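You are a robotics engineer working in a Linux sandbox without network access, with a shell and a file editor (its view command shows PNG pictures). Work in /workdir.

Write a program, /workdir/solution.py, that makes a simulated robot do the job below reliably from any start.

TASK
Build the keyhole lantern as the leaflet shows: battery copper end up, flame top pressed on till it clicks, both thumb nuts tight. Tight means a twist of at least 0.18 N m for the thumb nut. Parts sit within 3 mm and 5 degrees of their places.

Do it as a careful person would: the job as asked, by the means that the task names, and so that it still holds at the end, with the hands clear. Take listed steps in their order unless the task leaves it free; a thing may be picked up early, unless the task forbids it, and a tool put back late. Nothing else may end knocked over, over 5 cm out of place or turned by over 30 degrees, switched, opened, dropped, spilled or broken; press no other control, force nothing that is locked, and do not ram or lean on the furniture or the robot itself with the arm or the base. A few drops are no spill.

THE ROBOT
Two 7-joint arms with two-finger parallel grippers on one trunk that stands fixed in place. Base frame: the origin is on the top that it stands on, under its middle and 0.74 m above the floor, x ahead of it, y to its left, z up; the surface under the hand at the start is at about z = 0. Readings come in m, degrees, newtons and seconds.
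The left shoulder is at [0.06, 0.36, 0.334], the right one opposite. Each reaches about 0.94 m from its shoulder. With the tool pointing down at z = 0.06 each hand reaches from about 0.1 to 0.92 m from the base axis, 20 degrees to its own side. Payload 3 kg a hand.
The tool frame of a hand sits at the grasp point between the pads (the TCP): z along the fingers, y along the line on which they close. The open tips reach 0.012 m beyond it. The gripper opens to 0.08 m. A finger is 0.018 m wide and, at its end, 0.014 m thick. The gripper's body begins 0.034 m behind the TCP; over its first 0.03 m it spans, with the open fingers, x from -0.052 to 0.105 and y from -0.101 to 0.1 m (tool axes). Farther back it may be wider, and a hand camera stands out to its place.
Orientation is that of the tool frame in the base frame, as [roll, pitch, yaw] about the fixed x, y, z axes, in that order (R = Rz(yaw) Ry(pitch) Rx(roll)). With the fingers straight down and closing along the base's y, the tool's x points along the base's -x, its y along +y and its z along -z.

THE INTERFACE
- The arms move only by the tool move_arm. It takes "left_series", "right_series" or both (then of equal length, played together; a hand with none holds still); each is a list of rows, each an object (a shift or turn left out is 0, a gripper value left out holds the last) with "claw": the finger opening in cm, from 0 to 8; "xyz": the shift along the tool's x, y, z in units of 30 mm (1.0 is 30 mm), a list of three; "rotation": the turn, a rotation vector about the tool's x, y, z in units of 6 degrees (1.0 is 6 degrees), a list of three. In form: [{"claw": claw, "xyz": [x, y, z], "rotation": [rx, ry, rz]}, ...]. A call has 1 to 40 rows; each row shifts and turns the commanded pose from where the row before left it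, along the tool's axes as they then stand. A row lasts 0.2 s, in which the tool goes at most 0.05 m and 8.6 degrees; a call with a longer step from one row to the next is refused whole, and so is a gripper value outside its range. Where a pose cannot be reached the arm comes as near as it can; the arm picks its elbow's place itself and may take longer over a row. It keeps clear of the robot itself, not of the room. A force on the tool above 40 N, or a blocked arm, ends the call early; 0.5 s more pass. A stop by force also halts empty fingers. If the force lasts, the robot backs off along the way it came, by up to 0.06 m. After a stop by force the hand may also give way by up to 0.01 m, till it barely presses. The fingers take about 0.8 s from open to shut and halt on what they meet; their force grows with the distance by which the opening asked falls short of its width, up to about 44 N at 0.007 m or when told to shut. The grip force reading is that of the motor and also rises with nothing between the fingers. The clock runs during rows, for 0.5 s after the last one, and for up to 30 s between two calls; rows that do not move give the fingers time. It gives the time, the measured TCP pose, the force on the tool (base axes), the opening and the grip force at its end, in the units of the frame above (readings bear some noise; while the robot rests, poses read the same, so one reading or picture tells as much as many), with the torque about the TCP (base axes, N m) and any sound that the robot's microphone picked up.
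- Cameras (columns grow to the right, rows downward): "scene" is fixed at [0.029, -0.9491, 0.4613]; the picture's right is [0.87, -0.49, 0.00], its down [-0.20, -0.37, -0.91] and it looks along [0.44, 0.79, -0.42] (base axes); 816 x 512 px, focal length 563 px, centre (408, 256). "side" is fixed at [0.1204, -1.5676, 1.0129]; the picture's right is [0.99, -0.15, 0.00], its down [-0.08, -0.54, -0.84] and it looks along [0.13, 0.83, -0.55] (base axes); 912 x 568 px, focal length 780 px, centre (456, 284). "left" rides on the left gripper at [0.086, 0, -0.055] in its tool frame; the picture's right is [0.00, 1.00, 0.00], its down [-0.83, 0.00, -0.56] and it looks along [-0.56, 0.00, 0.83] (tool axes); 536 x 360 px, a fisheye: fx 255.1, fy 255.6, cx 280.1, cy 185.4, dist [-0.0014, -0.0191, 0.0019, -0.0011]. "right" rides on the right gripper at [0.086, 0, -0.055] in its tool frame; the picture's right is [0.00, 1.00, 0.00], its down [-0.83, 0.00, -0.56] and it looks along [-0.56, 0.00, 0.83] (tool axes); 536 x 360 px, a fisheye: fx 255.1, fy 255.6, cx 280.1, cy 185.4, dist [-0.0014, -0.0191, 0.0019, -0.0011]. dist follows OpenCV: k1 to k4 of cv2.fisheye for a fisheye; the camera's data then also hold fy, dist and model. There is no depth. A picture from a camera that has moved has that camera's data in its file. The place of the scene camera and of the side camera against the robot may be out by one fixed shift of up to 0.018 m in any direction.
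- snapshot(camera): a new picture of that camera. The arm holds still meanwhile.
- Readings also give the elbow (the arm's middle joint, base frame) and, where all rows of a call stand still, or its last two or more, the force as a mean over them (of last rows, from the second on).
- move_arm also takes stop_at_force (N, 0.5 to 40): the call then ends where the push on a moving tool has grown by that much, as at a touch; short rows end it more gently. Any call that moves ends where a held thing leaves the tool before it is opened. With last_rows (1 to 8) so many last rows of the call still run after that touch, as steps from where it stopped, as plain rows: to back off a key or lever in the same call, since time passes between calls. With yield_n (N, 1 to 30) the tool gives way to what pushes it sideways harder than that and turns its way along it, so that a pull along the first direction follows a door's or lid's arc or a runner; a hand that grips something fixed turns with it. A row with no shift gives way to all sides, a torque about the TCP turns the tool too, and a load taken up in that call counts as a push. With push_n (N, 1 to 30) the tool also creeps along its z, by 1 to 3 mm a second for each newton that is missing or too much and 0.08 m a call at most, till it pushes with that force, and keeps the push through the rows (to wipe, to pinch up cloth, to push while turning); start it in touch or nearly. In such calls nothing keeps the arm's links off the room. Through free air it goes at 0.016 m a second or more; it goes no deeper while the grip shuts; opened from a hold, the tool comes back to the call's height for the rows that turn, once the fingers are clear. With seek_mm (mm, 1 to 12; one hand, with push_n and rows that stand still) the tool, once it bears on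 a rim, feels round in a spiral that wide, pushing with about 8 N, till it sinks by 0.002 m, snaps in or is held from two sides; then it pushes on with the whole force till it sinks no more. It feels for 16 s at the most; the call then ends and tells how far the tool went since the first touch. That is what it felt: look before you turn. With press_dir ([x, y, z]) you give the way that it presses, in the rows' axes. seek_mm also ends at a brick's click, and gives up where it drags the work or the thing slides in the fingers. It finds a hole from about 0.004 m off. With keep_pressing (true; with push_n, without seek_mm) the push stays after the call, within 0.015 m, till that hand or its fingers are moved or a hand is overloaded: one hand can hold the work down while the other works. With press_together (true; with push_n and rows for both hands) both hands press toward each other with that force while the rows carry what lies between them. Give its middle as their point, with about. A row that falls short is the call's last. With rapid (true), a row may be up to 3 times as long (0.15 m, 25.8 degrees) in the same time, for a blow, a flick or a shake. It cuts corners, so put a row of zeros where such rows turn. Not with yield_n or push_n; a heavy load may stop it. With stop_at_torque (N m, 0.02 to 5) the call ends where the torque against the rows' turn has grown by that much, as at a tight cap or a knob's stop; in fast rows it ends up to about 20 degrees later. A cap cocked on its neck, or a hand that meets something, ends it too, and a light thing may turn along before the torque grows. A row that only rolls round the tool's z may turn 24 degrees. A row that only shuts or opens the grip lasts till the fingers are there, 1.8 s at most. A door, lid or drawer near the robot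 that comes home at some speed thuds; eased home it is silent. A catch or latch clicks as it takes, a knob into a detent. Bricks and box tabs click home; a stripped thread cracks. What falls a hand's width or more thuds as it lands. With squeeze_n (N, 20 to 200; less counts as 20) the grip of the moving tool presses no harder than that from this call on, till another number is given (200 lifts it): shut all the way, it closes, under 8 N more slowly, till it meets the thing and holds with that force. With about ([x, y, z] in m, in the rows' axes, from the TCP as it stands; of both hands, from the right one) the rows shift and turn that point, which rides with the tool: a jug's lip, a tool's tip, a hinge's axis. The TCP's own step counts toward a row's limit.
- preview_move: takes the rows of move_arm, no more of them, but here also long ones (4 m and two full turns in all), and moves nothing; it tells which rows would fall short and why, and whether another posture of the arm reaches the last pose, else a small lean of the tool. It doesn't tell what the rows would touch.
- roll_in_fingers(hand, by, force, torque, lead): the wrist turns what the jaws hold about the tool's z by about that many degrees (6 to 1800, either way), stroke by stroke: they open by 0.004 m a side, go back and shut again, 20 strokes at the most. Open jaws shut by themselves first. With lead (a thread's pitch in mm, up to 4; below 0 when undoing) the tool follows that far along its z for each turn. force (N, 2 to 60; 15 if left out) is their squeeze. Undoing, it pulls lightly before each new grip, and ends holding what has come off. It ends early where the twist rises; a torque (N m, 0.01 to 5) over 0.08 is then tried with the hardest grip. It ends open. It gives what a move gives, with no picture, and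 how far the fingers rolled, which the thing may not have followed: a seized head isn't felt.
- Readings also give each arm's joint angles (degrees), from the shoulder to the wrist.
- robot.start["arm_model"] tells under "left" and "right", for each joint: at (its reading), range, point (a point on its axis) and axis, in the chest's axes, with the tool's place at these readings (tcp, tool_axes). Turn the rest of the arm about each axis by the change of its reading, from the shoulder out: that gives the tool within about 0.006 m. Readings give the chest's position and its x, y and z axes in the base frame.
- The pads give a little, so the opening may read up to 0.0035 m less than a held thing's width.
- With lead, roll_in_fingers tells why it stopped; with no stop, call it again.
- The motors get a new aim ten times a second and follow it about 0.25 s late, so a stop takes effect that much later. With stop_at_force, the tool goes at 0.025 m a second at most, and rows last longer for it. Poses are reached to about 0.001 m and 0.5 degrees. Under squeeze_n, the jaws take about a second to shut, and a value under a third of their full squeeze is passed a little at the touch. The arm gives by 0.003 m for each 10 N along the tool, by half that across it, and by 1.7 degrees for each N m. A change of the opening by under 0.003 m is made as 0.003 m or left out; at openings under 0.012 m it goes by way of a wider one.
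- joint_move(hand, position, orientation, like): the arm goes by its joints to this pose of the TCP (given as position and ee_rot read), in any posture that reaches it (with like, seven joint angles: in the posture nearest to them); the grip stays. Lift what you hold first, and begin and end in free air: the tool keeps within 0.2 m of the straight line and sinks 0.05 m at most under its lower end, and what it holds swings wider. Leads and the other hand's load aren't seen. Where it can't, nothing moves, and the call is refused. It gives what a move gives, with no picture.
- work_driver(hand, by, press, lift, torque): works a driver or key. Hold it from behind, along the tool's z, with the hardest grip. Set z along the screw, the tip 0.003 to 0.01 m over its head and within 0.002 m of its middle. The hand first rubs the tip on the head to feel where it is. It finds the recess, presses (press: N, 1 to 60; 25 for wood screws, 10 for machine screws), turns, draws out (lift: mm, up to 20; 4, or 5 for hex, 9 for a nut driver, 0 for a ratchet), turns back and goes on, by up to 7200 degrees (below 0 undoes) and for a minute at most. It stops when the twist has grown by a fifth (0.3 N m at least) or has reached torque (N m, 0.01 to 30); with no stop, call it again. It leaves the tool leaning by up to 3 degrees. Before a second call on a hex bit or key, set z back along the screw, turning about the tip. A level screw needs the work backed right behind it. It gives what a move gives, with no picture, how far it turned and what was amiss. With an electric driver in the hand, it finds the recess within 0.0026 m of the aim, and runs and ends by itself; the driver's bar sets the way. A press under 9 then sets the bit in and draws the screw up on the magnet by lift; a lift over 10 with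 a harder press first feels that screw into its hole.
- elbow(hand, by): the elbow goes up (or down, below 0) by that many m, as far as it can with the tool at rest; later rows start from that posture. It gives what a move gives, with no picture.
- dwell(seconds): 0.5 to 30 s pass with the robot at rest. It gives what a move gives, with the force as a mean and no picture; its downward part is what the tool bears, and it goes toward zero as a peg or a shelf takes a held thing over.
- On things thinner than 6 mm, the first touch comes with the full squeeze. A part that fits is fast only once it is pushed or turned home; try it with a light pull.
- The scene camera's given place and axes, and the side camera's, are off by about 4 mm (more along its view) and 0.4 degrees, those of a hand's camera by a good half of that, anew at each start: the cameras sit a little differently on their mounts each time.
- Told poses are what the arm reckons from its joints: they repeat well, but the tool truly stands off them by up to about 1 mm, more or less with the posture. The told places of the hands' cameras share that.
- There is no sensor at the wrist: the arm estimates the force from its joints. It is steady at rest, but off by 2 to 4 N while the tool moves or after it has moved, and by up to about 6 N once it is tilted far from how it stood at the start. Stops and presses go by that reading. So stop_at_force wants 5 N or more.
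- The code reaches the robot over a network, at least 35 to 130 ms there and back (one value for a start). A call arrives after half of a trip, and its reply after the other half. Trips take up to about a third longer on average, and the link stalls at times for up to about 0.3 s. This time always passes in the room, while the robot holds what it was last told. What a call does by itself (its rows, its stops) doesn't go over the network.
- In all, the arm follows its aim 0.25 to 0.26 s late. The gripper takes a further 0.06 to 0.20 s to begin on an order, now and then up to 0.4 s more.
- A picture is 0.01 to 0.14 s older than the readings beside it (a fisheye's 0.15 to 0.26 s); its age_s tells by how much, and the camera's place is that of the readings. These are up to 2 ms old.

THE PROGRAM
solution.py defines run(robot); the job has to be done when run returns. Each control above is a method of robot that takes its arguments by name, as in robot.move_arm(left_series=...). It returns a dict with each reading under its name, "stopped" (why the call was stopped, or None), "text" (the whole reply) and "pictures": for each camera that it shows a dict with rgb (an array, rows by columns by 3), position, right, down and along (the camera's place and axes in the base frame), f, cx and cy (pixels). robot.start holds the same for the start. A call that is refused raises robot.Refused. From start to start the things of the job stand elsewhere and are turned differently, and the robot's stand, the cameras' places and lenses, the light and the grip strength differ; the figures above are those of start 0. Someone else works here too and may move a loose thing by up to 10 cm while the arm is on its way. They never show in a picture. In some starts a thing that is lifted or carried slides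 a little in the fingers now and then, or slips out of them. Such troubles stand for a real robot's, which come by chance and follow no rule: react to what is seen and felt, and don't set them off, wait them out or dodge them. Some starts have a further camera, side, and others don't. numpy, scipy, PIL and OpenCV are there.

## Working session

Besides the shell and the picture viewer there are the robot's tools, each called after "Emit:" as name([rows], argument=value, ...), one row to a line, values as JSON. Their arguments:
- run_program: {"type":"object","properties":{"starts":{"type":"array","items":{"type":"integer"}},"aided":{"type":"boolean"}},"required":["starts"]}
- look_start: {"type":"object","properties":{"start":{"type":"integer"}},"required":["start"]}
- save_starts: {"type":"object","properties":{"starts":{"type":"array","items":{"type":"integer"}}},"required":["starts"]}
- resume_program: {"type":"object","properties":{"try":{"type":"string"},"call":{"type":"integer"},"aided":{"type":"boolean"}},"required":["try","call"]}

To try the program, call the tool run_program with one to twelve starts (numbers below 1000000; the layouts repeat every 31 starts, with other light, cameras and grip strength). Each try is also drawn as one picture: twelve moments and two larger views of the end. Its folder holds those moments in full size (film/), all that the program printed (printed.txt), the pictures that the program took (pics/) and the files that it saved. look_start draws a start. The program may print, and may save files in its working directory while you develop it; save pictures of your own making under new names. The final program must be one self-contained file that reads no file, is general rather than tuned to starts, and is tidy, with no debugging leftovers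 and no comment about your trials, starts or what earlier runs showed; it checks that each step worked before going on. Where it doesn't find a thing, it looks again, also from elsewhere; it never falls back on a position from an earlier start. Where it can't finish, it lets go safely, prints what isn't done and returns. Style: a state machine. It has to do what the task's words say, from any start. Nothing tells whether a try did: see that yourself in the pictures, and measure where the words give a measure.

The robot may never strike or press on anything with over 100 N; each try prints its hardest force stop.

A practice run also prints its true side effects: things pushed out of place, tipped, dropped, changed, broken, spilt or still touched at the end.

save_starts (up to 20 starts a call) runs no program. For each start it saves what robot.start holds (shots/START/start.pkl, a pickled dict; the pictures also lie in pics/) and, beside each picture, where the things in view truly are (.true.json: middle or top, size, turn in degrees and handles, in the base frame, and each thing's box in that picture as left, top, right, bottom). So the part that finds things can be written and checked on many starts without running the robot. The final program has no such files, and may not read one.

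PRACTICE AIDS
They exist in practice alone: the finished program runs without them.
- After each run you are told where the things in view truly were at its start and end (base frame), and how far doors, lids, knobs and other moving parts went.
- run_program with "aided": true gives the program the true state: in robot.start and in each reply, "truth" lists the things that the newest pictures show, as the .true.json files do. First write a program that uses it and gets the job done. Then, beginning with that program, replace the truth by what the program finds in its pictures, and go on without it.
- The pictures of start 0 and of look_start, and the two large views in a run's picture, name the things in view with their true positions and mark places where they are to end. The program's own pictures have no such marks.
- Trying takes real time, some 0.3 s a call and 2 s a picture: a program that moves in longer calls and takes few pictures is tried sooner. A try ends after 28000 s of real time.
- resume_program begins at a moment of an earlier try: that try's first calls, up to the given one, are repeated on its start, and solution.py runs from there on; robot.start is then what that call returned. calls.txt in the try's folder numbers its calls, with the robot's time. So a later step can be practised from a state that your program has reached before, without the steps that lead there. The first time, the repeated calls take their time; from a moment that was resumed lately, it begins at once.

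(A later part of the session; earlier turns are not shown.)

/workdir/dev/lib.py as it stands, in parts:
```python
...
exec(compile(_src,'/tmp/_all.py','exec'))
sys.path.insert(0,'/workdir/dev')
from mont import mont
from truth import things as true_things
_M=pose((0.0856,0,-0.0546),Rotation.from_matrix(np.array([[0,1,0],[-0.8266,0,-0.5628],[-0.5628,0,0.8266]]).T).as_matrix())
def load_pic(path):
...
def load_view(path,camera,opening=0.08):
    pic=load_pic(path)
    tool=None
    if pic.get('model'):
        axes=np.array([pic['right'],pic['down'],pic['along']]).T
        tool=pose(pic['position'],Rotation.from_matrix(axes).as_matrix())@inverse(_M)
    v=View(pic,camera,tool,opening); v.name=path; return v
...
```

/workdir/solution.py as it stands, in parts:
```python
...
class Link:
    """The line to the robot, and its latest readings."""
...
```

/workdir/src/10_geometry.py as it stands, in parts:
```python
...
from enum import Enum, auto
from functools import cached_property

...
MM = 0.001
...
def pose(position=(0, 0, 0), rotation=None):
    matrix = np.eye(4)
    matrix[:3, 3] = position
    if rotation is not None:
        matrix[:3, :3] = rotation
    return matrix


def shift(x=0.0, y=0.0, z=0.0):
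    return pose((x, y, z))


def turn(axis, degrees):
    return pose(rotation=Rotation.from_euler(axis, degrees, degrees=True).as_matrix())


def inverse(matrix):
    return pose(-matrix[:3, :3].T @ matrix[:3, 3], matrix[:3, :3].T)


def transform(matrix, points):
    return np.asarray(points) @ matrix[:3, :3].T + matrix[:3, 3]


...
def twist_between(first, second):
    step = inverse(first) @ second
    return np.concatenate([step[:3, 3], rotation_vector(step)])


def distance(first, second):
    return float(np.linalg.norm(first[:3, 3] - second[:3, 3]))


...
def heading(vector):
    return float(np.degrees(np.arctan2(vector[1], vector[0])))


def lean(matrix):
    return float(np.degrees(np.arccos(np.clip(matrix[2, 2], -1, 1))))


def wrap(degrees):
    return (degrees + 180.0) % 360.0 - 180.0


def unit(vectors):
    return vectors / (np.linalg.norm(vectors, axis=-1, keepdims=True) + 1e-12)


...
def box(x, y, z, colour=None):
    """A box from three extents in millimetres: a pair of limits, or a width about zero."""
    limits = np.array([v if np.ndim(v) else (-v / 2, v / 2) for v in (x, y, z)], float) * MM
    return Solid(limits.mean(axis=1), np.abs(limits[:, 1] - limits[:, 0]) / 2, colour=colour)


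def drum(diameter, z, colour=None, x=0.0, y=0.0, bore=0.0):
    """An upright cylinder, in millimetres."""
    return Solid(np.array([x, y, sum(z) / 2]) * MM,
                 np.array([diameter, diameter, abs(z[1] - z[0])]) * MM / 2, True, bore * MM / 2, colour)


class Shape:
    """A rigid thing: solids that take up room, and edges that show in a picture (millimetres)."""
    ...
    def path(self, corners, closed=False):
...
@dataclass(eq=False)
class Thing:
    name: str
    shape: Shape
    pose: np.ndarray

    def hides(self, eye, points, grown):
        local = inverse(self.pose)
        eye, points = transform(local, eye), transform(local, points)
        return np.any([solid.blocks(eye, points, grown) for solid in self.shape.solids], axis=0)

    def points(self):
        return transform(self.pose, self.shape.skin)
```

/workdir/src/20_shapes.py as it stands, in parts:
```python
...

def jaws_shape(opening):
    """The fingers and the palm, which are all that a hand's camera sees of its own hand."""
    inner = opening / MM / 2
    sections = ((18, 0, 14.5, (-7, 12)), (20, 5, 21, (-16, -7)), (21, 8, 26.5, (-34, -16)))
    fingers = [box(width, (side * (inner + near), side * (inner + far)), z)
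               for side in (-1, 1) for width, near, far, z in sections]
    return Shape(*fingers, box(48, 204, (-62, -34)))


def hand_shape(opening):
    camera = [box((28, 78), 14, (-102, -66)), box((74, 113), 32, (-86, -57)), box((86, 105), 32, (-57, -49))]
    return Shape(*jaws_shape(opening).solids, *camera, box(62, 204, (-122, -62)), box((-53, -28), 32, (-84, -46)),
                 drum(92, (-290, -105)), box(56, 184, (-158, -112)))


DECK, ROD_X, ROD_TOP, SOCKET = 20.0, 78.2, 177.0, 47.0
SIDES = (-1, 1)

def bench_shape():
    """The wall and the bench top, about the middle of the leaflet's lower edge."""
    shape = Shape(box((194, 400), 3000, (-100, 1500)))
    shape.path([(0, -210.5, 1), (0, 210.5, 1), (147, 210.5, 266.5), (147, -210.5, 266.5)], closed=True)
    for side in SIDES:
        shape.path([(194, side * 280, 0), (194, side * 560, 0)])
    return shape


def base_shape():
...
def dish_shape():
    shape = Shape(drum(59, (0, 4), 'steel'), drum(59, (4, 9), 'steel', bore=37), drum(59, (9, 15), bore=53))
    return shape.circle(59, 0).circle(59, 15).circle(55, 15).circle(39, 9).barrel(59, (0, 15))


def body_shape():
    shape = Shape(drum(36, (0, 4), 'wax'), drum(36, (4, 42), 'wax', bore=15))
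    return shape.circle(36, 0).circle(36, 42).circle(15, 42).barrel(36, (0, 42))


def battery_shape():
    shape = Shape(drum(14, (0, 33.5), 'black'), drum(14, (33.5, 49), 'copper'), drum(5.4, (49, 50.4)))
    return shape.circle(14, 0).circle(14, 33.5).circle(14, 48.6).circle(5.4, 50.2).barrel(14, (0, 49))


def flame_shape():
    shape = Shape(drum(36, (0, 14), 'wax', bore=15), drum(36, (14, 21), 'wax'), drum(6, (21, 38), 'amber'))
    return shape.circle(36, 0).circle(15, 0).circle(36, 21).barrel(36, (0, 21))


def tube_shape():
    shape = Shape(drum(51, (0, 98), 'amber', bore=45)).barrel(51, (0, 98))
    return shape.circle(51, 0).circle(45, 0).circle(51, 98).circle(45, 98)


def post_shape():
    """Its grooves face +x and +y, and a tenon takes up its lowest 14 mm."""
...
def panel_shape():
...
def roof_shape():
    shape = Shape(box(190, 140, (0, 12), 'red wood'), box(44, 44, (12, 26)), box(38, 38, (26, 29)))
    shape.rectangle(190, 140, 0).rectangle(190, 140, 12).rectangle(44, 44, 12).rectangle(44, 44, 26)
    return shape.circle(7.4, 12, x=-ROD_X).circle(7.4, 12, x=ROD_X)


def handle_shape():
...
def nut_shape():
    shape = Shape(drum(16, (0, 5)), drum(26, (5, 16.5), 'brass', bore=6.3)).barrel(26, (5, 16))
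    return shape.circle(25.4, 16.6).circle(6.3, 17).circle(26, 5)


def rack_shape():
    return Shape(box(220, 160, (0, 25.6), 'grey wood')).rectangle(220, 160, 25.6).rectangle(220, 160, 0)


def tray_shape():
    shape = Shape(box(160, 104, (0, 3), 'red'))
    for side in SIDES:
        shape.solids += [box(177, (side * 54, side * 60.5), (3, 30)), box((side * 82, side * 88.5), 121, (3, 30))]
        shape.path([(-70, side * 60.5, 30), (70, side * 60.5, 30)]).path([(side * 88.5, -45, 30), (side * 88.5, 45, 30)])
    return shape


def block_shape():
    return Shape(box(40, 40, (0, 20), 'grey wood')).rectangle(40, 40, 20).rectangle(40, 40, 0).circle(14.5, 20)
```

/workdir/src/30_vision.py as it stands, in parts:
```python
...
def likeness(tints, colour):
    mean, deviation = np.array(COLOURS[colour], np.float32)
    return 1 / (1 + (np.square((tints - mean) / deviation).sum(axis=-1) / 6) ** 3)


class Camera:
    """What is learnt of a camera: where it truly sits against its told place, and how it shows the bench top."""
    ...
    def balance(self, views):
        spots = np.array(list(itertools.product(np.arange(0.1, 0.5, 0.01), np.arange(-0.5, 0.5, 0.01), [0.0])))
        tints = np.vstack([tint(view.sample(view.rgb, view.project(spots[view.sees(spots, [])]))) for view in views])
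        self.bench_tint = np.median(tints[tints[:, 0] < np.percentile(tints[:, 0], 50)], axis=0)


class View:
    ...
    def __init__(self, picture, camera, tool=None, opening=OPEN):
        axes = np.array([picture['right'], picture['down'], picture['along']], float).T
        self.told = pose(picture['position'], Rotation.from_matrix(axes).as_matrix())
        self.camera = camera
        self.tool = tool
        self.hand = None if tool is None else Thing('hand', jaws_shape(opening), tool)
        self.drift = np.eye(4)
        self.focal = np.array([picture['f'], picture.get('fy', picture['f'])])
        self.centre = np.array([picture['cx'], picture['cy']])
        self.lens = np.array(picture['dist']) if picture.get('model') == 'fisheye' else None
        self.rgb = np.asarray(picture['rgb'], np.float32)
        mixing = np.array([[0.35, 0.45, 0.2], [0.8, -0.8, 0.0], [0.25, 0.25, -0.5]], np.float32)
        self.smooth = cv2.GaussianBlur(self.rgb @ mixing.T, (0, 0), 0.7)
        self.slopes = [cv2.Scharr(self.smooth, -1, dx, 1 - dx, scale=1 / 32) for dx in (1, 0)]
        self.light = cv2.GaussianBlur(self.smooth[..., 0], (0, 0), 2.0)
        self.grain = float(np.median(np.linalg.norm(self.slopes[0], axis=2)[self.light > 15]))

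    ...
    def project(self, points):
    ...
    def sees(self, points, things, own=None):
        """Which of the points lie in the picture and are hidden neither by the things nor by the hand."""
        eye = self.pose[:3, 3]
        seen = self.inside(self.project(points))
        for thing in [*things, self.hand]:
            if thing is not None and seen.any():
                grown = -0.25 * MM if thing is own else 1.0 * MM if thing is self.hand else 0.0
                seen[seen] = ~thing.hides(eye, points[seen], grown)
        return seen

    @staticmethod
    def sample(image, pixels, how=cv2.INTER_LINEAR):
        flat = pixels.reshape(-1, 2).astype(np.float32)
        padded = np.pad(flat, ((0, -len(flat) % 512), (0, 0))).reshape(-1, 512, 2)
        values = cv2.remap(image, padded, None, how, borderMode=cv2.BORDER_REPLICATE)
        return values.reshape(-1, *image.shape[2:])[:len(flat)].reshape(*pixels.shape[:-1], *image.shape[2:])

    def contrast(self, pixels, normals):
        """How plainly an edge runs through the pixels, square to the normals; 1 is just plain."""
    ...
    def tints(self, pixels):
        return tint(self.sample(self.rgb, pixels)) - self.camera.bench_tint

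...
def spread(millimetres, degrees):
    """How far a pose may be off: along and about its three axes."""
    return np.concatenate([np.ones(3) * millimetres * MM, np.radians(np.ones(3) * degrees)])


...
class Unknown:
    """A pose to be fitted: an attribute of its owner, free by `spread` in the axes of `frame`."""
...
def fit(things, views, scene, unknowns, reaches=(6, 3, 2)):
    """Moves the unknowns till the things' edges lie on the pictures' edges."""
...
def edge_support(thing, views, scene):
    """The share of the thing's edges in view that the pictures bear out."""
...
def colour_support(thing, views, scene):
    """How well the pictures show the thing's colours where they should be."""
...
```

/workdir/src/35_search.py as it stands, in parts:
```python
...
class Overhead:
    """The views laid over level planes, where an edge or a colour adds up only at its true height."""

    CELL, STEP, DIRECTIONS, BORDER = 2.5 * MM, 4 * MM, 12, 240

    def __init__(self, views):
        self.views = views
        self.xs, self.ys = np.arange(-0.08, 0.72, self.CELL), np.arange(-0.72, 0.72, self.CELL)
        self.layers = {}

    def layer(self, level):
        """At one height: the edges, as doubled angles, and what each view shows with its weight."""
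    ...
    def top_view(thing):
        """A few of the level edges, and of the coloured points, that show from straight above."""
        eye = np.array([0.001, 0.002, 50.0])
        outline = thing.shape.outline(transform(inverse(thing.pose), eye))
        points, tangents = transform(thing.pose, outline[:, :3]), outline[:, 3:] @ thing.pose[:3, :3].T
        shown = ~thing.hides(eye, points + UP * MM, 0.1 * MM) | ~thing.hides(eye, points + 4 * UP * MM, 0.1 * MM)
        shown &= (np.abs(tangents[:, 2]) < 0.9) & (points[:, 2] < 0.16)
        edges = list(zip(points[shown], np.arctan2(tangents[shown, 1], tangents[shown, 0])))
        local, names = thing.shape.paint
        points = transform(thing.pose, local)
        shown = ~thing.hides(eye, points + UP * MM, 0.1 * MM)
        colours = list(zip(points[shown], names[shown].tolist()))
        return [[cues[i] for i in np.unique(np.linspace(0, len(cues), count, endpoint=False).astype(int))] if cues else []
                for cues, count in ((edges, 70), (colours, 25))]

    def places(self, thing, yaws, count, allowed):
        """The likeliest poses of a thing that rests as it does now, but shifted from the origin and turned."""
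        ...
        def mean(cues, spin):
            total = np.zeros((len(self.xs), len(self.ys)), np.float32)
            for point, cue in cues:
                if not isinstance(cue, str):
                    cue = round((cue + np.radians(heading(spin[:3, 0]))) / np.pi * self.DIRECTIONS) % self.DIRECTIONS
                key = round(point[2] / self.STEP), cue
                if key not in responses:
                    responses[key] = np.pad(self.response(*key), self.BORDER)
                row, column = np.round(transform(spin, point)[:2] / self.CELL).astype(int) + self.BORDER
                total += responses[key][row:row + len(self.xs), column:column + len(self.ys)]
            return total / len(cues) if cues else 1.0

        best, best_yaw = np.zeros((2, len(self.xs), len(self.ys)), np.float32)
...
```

```bash
cd /workdir
python3 - <<'E'
s=open('src/10_geometry.py').read()
s=s.replace('''class Thing:
    name: str
    shape: Shape
    pose: np.ndarray
''','''class Thing:
    shape: Shape
    pose: np.ndarray
    kind: 'Kind' = None
''')
s=s.replace('''        return transform(self.pose, self.shape.skin)
''','''        return transform(self.pose, self.shape.skin)

    def gap(self, points):
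        return self.shape.gap(transform(inverse(self.pose), points))
''')
s=s.replace('''def lean(matrix):
    return float(np.degrees(np.arccos(np.clip(matrix[2, 2], -1, 1))))
''','''def lean(matrix):
    """The angle of the pose's z from the upright."""
    return float(np.degrees(np.arccos(np.clip(matrix[2, 2], -1, 1))))


def raised(matrix, height):
    return shift(z=height) @ matrix
''')
open('src/10_geometry.py','w').write(s)

s=open('src/20_shapes.py').read()
s=s.replace('''def jaws_shape(opening):
    """The fingers and the palm, which are all that a hand's camera sees of its own hand."""
    inner = opening / MM / 2''','''@cache
def jaws_shape(opening):
    """The fingers and the palm, which are all that a hand's camera sees of its own hand."""
    inner = opening / MM / 2''')
s=s.replace('def hand_shape(opening):','@cache\ndef hand_shape(opening):')
s=s.replace('''        shape.path([(194, side * 280, 0), (194, side * 560, 0)])
''','''        shape.path([(194, side * 280, 0), (194, side * 560, 0)]).path([(-250, side * 638, 0), (100, side * 638, 0)])
''')
s=s.replace('''def bench_shape():''','''def stand_shape():
    """The column between the arms, and the arms' feet."""
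    column = [drum(100, (0, 46)), box(50, 50, (46, 90)), box((-90, 77), 52, (88, 115)), box((-30, 48), 44, (115, 170)),
              box((-75, 15), 44, (170, 260)), box((-135, -25), 44, (260, 400))]
    feet = [solid for y in (-360, 360) for solid in (
        drum(140, (0, 80), x=60, y=y), drum(122, (80, 300), x=60, y=y), box((-95, 50), (y - 95, y + 95), (0, 100)))]
    return Shape(*column, *feet)


def bench_shape():''')
open('src/20_shapes.py','w').write(s)
s=open('src/10_geometry.py').read().replace('from functools import cached_property','from functools import cache, cached_property')
open('src/10_geometry.py','w').write(s)

s=open('src/30_vision.py').read()
s=s.replace("Thing('hand', jaws_shape(opening), tool)","Thing(jaws_shape(round(opening, 3)), tool)")
open('src/30_vision.py','w').write(s)

s=open('src/35_search.py').read()
a=s.index('    CELL, STEP'); b=s.index('    @staticmethod')
s=s[:a]+'''    CELL, STEP, DIRECTIONS = 2.5 * MM, 4 * MM, 12

    def __init__(self, views):
        self.views = views
        self.xs, self.ys = np.arange(-32, 288) * self.CELL, np.arange(-288, 288) * self.CELL
        self.edges = {}

    def blend(self, level, measure):
        """The mean over the views of a measure of their pixels at one height; views from straight above count most."""
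        coarse = [axis.reshape(-1, 4).mean(axis=1) for axis in (self.xs, self.ys)]
        points = np.stack(np.meshgrid(*coarse, indexing='ij'), axis=-1)
        points = np.dstack([points, np.full(points.shape[:2], level * self.STEP)])
        total, weights = 0, 1e-3
        for view in self.views:
            weight = view.sees(points, []) * np.maximum(unit(view.pose[:3, 3] - points)[..., 2], 0) ** 4
            weight, pixels = (cv2.resize(array.astype(np.float32), None, fx=4, fy=4) for array in (weight, view.project(points)))
            total, weights = total + weight * measure(view, pixels), weights + weight
        return total / weights

    @staticmethod
    def doubled_slopes(view, pixels):
        """Each cell's edge as a complex number: twice the angle across it, and its plainness up to 1."""
        flat = view.sample(view.smooth, pixels)
        along_x, along_y = (cv2.Scharr(flat, -1, dy, 1 - dy, scale=1 / 32) for dy in (0, 1))
        doubled = np.square(along_x + 1j * along_y).sum(axis=2)
        return doubled / (np.abs(doubled) + (2 * view.grain + 0.03 * flat[..., 0]) ** 2)

    def response(self, level, cue):
        """How well each cell shows a colour, given by name, or an edge, given by the number of its direction."""
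        if isinstance(cue, str):
            return self.blend(level, lambda view, pixels: likeness(view.tints(pixels), cue))
        if level not in self.edges:
            self.edges[level] = self.blend(level, self.doubled_slopes)
        along = -np.exp(-2j * np.pi * cue / self.DIRECTIONS)
        return cv2.dilate(np.maximum((self.edges[level] * along).real, 0).astype(np.float32), np.ones((2, 2), np.uint8))

'''+s[b:]
s=s.replace("shown &= (np.abs(tangents[:, 2]) < 0.9) & (points[:, 2] < 0.16)","shown &= (np.abs(tangents[:, 2]) < 0.8) & (points[:, 2] < 0.16)")
s=s.replace('''np.pad(self.response(*key), self.BORDER)
                row, column = np.round(transform(spin, point)[:2] / self.CELL).astype(int) + self.BORDER
                total += responses[key][row:row + len(self.xs), column:column + len(self.ys)]
''','''self.response(*key)
                offsets = np.round(transform(spin, point)[:2] / self.CELL).astype(int)
                here, there = (tuple(slice(max(n, 0), min(n, 0) or None) for n in sign * offsets) for sign in (-1, 1))
                total[here] += responses[key][there]
''')
open('src/35_search.py','w').write(s)
E
cat > src/25_kit.py <<'E'


@dataclass(frozen=True, eq=False)
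class Kind:
    """A sort of thing, with the ways to hold it and the ways in which it may lie (millimetres)."""
    name: str
    shape: Shape
    symmetry: int = 1                   # like looks in one turn about its upright; 0 if round
    count: int = 1
    width: float = 0.0                  # between the pads
    holds: tuple = ()                   # grasp points, as (x, z)
    facings: tuple = range(0, 360, 15)  # headings of the hand on it
    fallen: tuple = ()                  # turns that lay it down
    stands: bool = True                 # whether it can be stood on the bench

    def twins(self, where):
        """The poses in which it looks and fits as in the given one."""
        return [where @ turn('z', yaw) for yaw in np.arange(0, 360, 360 / (self.symmetry or 24))]


ON_SIDE, ON_HEAD = turn('y', 90), turn('x', 180)
BENCH = Kind('bench', bench_shape())
BASE = Kind('base', base_shape(), symmetry=2)
RACK = Kind('rack', rack_shape(), symmetry=2)
TRAY = Kind('tray', tray_shape(), symmetry=2)
BLOCK = Kind('block', block_shape(), symmetry=4)
DISH = Kind('dish', dish_shape(), symmetry=0, width=59, holds=((0, 17.5),))
BODY = Kind('candle body', body_shape(), symmetry=0, width=36, holds=((0, 36),), fallen=(ON_SIDE,))
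BATTERY = Kind('battery', battery_shape(), symmetry=0, width=14, holds=((0, 52), (0, 36)), fallen=(ON_SIDE,))
FLAME = Kind('flame top', flame_shape(), symmetry=0, width=36, holds=((0, 16),), fallen=(ON_SIDE,))
TUBE = Kind('amber tube', tube_shape(), symmetry=0, width=51, holds=((0, 90),), fallen=(ON_SIDE,))
POST = Kind('post', post_shape(), count=4, width=24, holds=((0, 141),), facings=(0, 90, 180, 270), stands=False,
            fallen=tuple(ON_SIDE @ turn('z', yaw) for yaw in (0, 90, 180, 270)))
PANEL = Kind('panel', panel_shape(), symmetry=2, count=4, width=8, holds=((0, 118), (-19, 120), (19, 120)),
             facings=(0, 180), stands=False)
ROOF = Kind('roof', roof_shape(), symmetry=2, width=44, holds=((0, 26.5),), facings=(0, 180))
HANDLE = Kind('handle', handle_shape(), symmetry=2, width=22, holds=((0, 51),), facings=(0, 180))
NUT = Kind('thumb nut', nut_shape(), symmetry=0, count=2, width=26, holds=((0, 20),), fallen=(ON_SIDE,))

LOOSE_KINDS = (ROOF, RACK, TRAY, HANDLE, TUBE, POST, PANEL, DISH, BLOCK, BODY, FLAME, NUT, BATTERY)
RACK_SLOTS = ([(POST, shift(x * MM, y * MM, 12 * MM)) for x in (-24, -84) for y in (-40, 40)]
              + [(PANEL, shift(55 * MM, y * MM, 8 * MM)) for y in (-63, -21, 21, 63)])


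@dataclass(frozen=True, eq=False)
class Step:
    """One line of the leaflet: a part and its seat on the base (millimetres)."""
    name: str
    kind: Kind
    place: tuple
    depth: float                # how far it slides, from where it has to fit down to its seat
    yaw: float = 0.0
    guides: tuple = ()          # the steps whose parts take it
    hover: float = 22.0         # the height over that fit from which it is lined up
    aside: float = 0.0          # how far back it is held for a look at the seat that it would hide
    short: float = 0.0          # how far above its seat it is let go, where the hand cannot follow

    @property
    def seat(self):
        return shift(*np.multiply(self.place, MM)) @ turn('z', self.yaw)


def leaflet_steps():
    dish = Step('dish', DISH, (0, 0, DECK - 3), 3)
    body = Step('candle body', BODY, (0, 0, 21), 5, guides=(dish,))
    battery = Step('battery', BATTERY, (0, 0, 25), 38, guides=(body,))
    flame = Step('flame top', FLAME, (0, 0, 63), 12, guides=(body,))
    tube = Step('amber tube', TUBE, (0, 0, 26), 6, guides=(dish,), hover=85)
    corners = [(-1, -1), (1, -1), (1, 1), (-1, 1)]
    posts = [Step(f'post {n + 1}', POST, (i * SOCKET, j * SOCKET, DECK - 14), 14, 90 * n) for n, (i, j) in enumerate(corners)]
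    panels = [Step(f'panel {n + 1}', PANEL, (*np.add(first.place, second.place)[:2] / 2, DECK), 130, 90 * n,
                   guides=(first, second), hover=12, short=7 * (n % 2))
              for n, (first, second) in enumerate(zip(posts, posts[1:] + posts[:1]))]
    roof = Step('roof', ROOF, (0, 0, 150), ROD_TOP - 150, aside=70)
    handle = Step('handle', HANDLE, (0, 0, 162), ROD_TOP - 162)
    nuts = [Step(f'thumb nut {n + 1}', NUT, (side * ROD_X, 0, 168), ROD_TOP - 168) for n, side in enumerate(SIDES)]
    return [dish, body, battery, flame, tube, *posts, *panels, roof, handle, *nuts]
E
cat > src/38_world.py <<'E'


# ---------------------------------------------------------------- what stands where

RESTING = spread((5, 5, 0.3), (0.05, 0.05, 3))
LEAFLET = Shape(box((-2, 60), 425, (0, 306)))


def resting(thing, freedom=RESTING):
    """The thing's pose as an unknown that is free along the bench's axes, however the thing lies."""
    return Unknown(thing, 'pose', freedom, pose(rotation=thing.pose[:3, :3].T))


def merit(thing, views, scene):
    """How well the views bear the thing out: from about 0.4 up it is there, under 0.3 it is not."""
    return edge_support(thing, views, scene) * min(1.0, colour_support(thing, views, scene) / 0.65)


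class World:
    """What the robot believes to stand on the bench."""

    SURE = 0.4

    def __init__(self):
        self.stand = Thing(stand_shape(), np.eye(4))
        self.bench = self.base = None
        self.loose = []
        self.built = {}

    @property
    def lantern(self):
        return [self.base, *self.built.values()] if self.base else []

    @property
    def things(self):
        return [self.stand, *self.lantern, *self.loose]

    @property
    def walls(self):
        """The wall and the leaflet; until they are seen, the nearest that they could be."""
        poses = [self.bench.pose] if self.bench else [turn('z', yaw) @ shift(0.48) for yaw in (-16, 16)]
        return [Thing(shape, where @ tilt) for where in poses
                for shape, tilt in ((BENCH.shape, np.eye(4)), (LEAFLET, turn('y', 29)))]

    def missing(self, kind):
        return kind.count - sum(thing.kind is kind for thing in self.things)

    def on_bench(self, where):
        x, y, _ = transform(inverse(self.bench.pose), where[:3, 3])
        return -0.62 < x < 0.19 and abs(y) < 0.64

    def is_free(self, thing):
        points = thing.points()
        return all(np.mean(other.gap(points) < -2 * MM) < 0.03 for other in self.things[1:]
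                   if distance(other.pose, thing.pose) < 0.3)

    def best_of(self, kind, poses, views):
        """The thing that the views bear out best, fitted from each of the poses, and its merit."""
        found = []
        for where in poses:
            thing = Thing(kind.shape, where, kind)
            fit([thing], views, self.things, [resting(thing)], (4, 3, 2))
            if self.is_free(thing):
                found.append((thing, merit(thing, views, self.things)))
        return max(found, key=lambda pair: pair[1], default=(None, 0.0))

    def search(self, kind, overhead):
        """Looks all over the bench for one more thing of the kind, standing or else fallen."""
        for stances in ([np.eye(4)] * kind.stands, kind.fallen):
            poses = []
            for stance in stances:
                points = transform(stance, kind.shape.skin)
                model = Thing(kind.shape, shift(*-points[:, :2].mean(axis=0), -points[:, 2].min()) @ stance)
                period = 360 if lean(stance) > 1 else 360 / kind.symmetry if kind.symmetry else 1
                yaws = np.arange(0, period, min(12.0, 0.5 / np.ptp(points[:, :2], axis=0).max()))
                poses += overhead.places(model, yaws, 4, self.on_bench)
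            thing, score = self.best_of(kind, poses, overhead.views)
            dbg('search', kind.name, round(score, 2), thing and show(thing.pose))
            if score > self.SURE:
                return thing
        return None

    def find_fixtures(self, overhead):
        if not self.bench:
            poses = overhead.places(Thing(BENCH.shape, np.eye(4)), np.arange(-30, 30, 0.75), 3, lambda where: where[0, 3] > 0.3)
            benches = [Thing(BENCH.shape, where, BENCH) for where in poses]
            for bench in benches:
                fit([bench], overhead.views, [], [resting(bench)], (8, 4, 2))
            supports = [edge_support(bench, overhead.views, []) for bench in benches]
            dbg('bench', np.round(supports, 2), [show(b.pose) for b in benches])
            if max(supports, default=0) > self.SURE:
                self.bench = benches[np.argmax(supports)]
        if self.bench and not self.base:
            self.base = self.search(BASE, overhead)

    def fill_rack(self, rack, views):
        """Takes in the posts and panels that stand in the rack, whichever way round it is."""
        def stock(where):
            parts = [Thing(kind.shape, where @ slot, kind) for kind, slot in RACK_SLOTS]
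            parts = [part for part in parts if self.missing(part.kind) and self.is_free(replace(part, pose=raised(part.pose, 0.02)))]
            scores = [merit(part, views, self.things + parts) for part in parts]
            dbg('rack', np.round(scores, 2))
            return sum(scores), where, [part for part, score in sorted(zip(parts, scores), key=lambda pair: -pair[1]) if score > 0.25]

        known = any(thing.kind in (POST, PANEL) and distance(thing.pose, rack.pose) < 0.11 for thing in self.loose)
        _, rack.pose, parts = max(map(stock, [rack.pose] if known else RACK.twins(rack.pose)), key=lambda option: option[0])
        for part in parts:
            if self.missing(part.kind):
                self.loose.append(part)

    def adjust(self, views):
        """Fits the things and the cameras' mounts to all the views at once."""
        things = [self.bench, *self.things[1:]]
        cameras = {view.camera for view in views}
        unknowns = [Unknown(camera, 'mount', spread(2.5, 0.3)) for camera in cameras]
        unknowns += [resting(thing, spread((3, 3, 0.1), (0.03, 0.03, 2))) for thing in (self.bench, self.base, *self.loose)]
        fit(things, views, self.things, unknowns, (3, 2, 2))

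    def take_stock(self, views):
        """Keeps the things that the views bear out, and looks for the others."""
        overhead = Overhead(views)
        self.find_fixtures(overhead)
        if not self.base:
            return
        self.loose = [thing for thing in self.loose if merit(thing, views, self.things) > 0.25]
        for kind in LOOSE_KINDS:
            while self.missing(kind) and (thing := self.search(kind, overhead)):
                self.loose.append(thing)
            if kind is RACK:
                self.adjust(views)
                for rack in [thing for thing in self.loose if thing.kind is RACK]:
                    self.fill_rack(rack, views)
        self.adjust(views)

    def seat(self, step):
        """Where the step's part belongs, following the parts that take it as they truly stand."""
        seat = self.base.pose @ step.seat
        if not step.guides:
            return seat
        points = np.array([[transform(where, [0, 0, (step.place[2] + step.depth - guide.place[2]) * MM])
                            for where in (self.base.pose @ guide.seat, self.built[guide].pose)] for guide in step.guides])
        meant, found = points[:, 0], points[:, 1]
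        skew = wrap(heading(found[-1] - found[0]) - heading(meant[-1] - meant[0]))
        return shift(*(found - meant).mean(axis=0)[:2]) @ seat @ turn('z', skew)
E
cat > build.sh <<'E'
#!/bin/bash
# usage: build.sh final | build.sh [extra dev file ...]
cd /workdir
if [ "$1" = final ]; then cat src/*.py | grep -v '^\s*dbg(' > solution.py; else cat src/*.py dev/dbg.py "$@" > solution.py; fi
python3 -m py_compile solution.py && rm -rf __pycache__
E
cat > dev/dbg.py <<'E'


import time as _time
_LOG = {'file': None, 'link': None, 'calls': 0, 't0': _time.time()}
def show(T): return f"({T[0,3]*1000:.1f},{T[1,3]*1000:.1f},{T[2,3]*1000:.1f}) yaw {heading(T[:3,0]):.1f} lean {lean(T):.1f}"
def tw(T): t = twist_between(np.eye(4), T); return np.round(np.r_[t[:3] * 1000, np.degrees(t[3:])], 2)
np.set_printoptions(suppress=True, linewidth=200)
def dbg(*a):
    if _LOG['file'] is None: _LOG['file'] = open('log.txt', 'w')
    print(f"[{_LOG['calls']} {_LOG['link'].readings['time_s'] if _LOG['link'] else 0:.0f}s]", *a, file=_LOG['file'], flush=True)
_call = Link.call
def _counted(self, control, **kw):
    _LOG['link'] = self; _LOG['calls'] += 1
    reply = _call(self, control, **kw)
    if reply.get('stopped'): dbg('   stopped:', reply['stopped'][:110])
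    extra = [l for l in reply['text'].split('\n') if control != 'snapshot' and not l.startswith(('time_s', 'left_', 'right_', 'chest', 'stop', 'left joints', 'right joints', 'every row'))]
    if extra: dbg('   said:', control, ' | '.join(extra)[:400])
    return reply
Link.call = _counted
E
python3 - <<'E'
s=open('/workdir/dev/lib.py').read()
s=s.replace("sys.path.insert(0,'/workdir/dev')","sys.path.insert(0,'/workdir/dev')\nVERBOSE=[True]\ndef dbg(*a):\n    if VERBOSE[0]: print(*a)",1)
open('/workdir/dev/lib.py','w').write(s)
E
cat > dev/world.py <<'E'
from lib import *
KINDS=dict(dish=DISH,body=BODY,battery=BATTERY,flame=FLAME,tube=TUBE,post=POST,panel=PANEL,roof=ROOF,handle=HANDLE,nut=NUT)
def truth_things(s):
    out=[]
    for t in true_things(s%31):
        k=[KINDS[k] for k in KINDS if k in t['name']][0]
        out.append(Thing(k.shape,shift(t['centre'][0],t['centre'][1],t['foot_top_z'][0])@turn('z',t['yaw']),k))
    return out
def survey_views(d,n=10):
    cl,cr=Camera(),Camera()
    V=[load_view(f,cl if 'left' in f else cr) for f in sorted(glob.glob(f'{d}/pics/*t.png'),key=lambda f:int(f.split('/')[-1].split('_')[0])) if '/000_' not in f][:n]
    for c in (cl,cr): c.balance([v for v in V if v.camera is c])
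    return V,cl,cr
E
cat > /tmp/z.py <<'E'
import sys; sys.path.insert(0,'dev')
from world import *
import lib, pickle
for s in map(int,sys.argv[1:]):
    lib.VERBOSE[0]=s==1
    V,cl,cr=survey_views(f'runs/007_start{s}')
    t0=time.time(); W=World(); W.take_stock(V)
    print(s,round(time.time()-t0,1),'missing',[k.name for k in LOOSE_KINDS if W.missing(k)],'err',[round(min([distance(t.pose,u.pose) for u in W.loose if u.kind is t.kind],default=9)*1000,1) for t in truth_things(s)],'min merit',min((round(merit(t,V,W.things),2),t.kind.name) for t in W.loose))
E
python3 /tmp/z.py 1 2 3 4 5 > /tmp/o1 & python3 /tmp/z.py 0 6 7 8 9 10 > /tmp/o2; wait; cat /tmp/o1 /tmp/o2
```

```text
bench [0.53 0.27 0.26] ['(527.3,36.7,-0.0) yaw -10.02 lean 0.03', '(495.2,38.8,-0.1) yaw -10.03 lean 0.04', '(475.0,46.3,-0.1) yaw -9.15 lean 0.06']
search base 0.61 (309.8,76.7,0.3) yaw 79.86 lean 0.02
search roof 0.52 (392.3,-170.8,-0.6) yaw 84.79 lean 0.01
search rack 0.59 (464.0,311.1,0.0) yaw 77.69 lean 0.00
rack [0.17 0.18 0.1  0.12 0.08 0.06 0.16 0.11]
rack [0.66 0.64 0.62 0.57 0.75 0.73 0.78 0.67]
search tray 0.81 (288.6,326.0,-0.5) yaw 79.81 lean 0.01
search handle 0.77 (477.2,79.8,0.1) yaw 71.80 lean 0.02
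search amber tube 0.76 (258.0,-129.4,0.2) yaw 0.01 lean 0.01
search dish 0.6 (146.2,87.1,-0.2) yaw -0.01 lean 0.00
search block 0.9 (172.5,-225.4,-0.6) yaw 80.38 lean 0.00
search candle body 0.8 (247.8,-312.6,-0.1) yaw -0.00 lean 0.00
search flame top 0.75 (184.0,-101.8,-0.5) yaw -0.01 lean 0.00
search thumb nut 0.79 (79.2,-48.2,-0.2) yaw -0.00 lean 0.00
search thumb nut 0.79 (79.4,-48.3,-0.2) yaw -0.00 lean 0.00
search battery 0.73 (78.7,-95.8,0.0) yaw -0.00 lean 0.00
1 41.6 missing [] err [0.6, 0.9, 1.0, 1.1, 0.6, 0.3, 0.3, 0.5, 0.3, 0.4, 0.9, 0.9, 0.9, 0.9, 1.0, 0.4] min merit (0.59, 'post')
2 42.9 missing [] err [0.6, 0.4, 0.8, 0.7, 1.0, 0.2, 0.6, 0.3, 0.3, 0.8, 0.8, 1.0, 0.3, 0.2, 0.8, 266.2] min merit (0.58, 'dish')
3 40.4 missing [] err [0.5, 0.2, 0.7, 0.7, 0.6, 1.0, 0.7, 0.4, 0.3, 1.0, 1.0, 0.8, 0.3, 0.7, 1.2, 465.0] min merit (0.57, 'post')
4 40.1 missing [] err [1.1, 1.2, 1.2, 0.5, 1.7, 0.8, 0.2, 0.9, 1.2, 1.1, 0.5, 0.5, 0.5, 0.4, 1.0, 130.2] min merit (0.5, 'dish')
5 31.0 missing ['rack', 'post', 'panel'] err [0.9, 1.0, 0.7, 3.2, 0.9, 9000, 9000, 9000, 9000, 1.5, 9000, 9000, 9000, 9000, 1.2, 61.8] min merit (0.47, 'dish')
0 42.2 missing [] err [1.0, 0.8, 0.4, 1.2, 0.8, 1.5, 0.6, 1.5, 0.7, 1.0, 0.6, 1.1, 1.4, 0.8, 1.3, 561.7] min merit (0.52, 'post')
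6 42.6 missing [] err [1.0, 1.3, 0.4, 1.0, 0.5, 0.5, 1.1, 0.7, 0.5, 1.0, 0.9, 0.6, 0.5, 0.6, 0.9, 210.5] min merit (0.57, 'dish')
7 40.0 missing ['roof'] err [0.5, 0.6, 0.6, 0.4, 0.9, 1.0, 1.1, 0.8, 0.9, 1.0, 0.9, 0.9, 1.1, 1.5, 9000, 65.1] min merit (0.57, 'dish')
8 41.9 missing [] err [1.0, 1.4, 1.1, 0.7, 0.8, 0.4, 0.6, 0.6, 0.3, 0.8, 0.4, 0.5, 0.6, 0.7, 1.4, 422.2] min merit (0.55, 'dish')
9 31.8 missing ['rack', 'post', 'panel'] err [0.6, 0.8, 0.8, 0.6, 0.8, 9000, 9000, 9000, 9000, 0.6, 9000, 9000, 9000, 9000, 1.4, 347.9] min merit (0.59, 'dish')Traceback (most recent call last):
  File "/tmp/z.py", line 8, in <module>
    print(s,round(time.time()-t0,1),'missing',[k.name for k in LOOSE_KINDS if W.missing(k)],'err',[round(min([distance(t.pose,u.pose) for u in W.loose if u.kind is t.kind],default=9)*1000,1) for t in truth_things(s)],'min merit',min((round(merit(t,V,W.things),2),t.kind.name) for t in W.loose))
                                                                                                                                                                                                                                     ~~~^^^^^^^^^^^^^^^^^^^^^^^^^^^^^^^^^^^^^^^^^^^^^^^^^^^^^^^^^^^^^
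ValueError: min() iterable argument is empty
```

```bash
cd /workdir && ls -la && cat build.sh && wc -l src/*.py dev/*.py
```

```text
total 76
drwxr-xr-x  9 agent agent  4096 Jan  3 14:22 .
drwxr-xr-x 22 root  root   4096 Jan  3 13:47 ..
-rwxr-xr-x  1 agent agent   263 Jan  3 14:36 build.sh
drwxr-xr-x  2 agent agent  4096 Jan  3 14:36 dev
drwxr-xr-x  2 agent agent  4096 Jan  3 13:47 pics
drwxr-xr-x 18 agent agent  4096 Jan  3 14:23 runs
drwxr-xr-x 33 agent agent  4096 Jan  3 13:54 shots
-rw-r--r--  1 agent agent 31985 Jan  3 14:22 solution.py
drwxr-xr-x  2 agent agent  4096 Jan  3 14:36 src
drwxr-xr-x  3 agent agent  4096 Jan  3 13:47 start0
drwxr-xr-x  2 agent agent  4096 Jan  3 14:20 view
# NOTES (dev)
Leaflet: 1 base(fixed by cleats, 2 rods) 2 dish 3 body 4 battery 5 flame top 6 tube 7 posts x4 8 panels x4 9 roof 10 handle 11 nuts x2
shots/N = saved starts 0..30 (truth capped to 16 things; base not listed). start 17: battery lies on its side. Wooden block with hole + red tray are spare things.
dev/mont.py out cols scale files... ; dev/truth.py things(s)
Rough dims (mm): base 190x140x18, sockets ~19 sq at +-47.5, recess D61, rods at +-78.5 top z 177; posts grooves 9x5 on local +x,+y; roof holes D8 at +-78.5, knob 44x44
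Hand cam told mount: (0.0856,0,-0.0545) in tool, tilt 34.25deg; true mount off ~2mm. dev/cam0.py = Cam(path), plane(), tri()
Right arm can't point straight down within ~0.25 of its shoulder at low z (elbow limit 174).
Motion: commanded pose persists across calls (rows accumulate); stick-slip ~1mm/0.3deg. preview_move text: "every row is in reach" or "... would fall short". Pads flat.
Hand (tool frame): pad z +12..-7, x+-9, y w/2..w/2+14.5; finger root z -24..-34 y to w/2+26; body z -34..-112 x+-20..30 y+-102; box x -52..-30 z -47..-83 y+-15; camera x74..112 z-50..-85; link7 r45 z<-110, pilot along y to 90; link6 lowest 156 above TCP; link5 on +axis6 side
Stand at origin: r50 z0-50, plate x -120..85 y+-28 z 95..120, pole slants to -x.
Code: src/*.py concatenated by build.sh into solution.py
#!/bin/bash
# usage: build.sh final | build.sh [extra dev file ...]
cd /workdir
if [ "$1" = final ]; then cat src/*.py | grep -v '^\s*dbg(' > solution.py; else cat src/*.py dev/dbg.py "$@" > solution.py; fi
python3 -m py_compile solution.py && rm -rf __pycache__
  243 src/10_geometry.py
  145 src/20_shapes.py
   77 src/25_kit.py
  233 src/30_vision.py
   86 src/35_search.py
  144 src/38_world.py
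  187 src/40_arms.py
   34 dev/base_lib.py
   46 dev/cam0.py
   19 dev/dbg.py
   65 dev/lib.py
   33 dev/measure.py
   17 dev/mont.py
   82 dev/old_shapes.py
    7 dev/truth.py
   13 dev/world.py
   52 dev/x_inspect.py
   27 dev/x_survey.py
 1510 total
```

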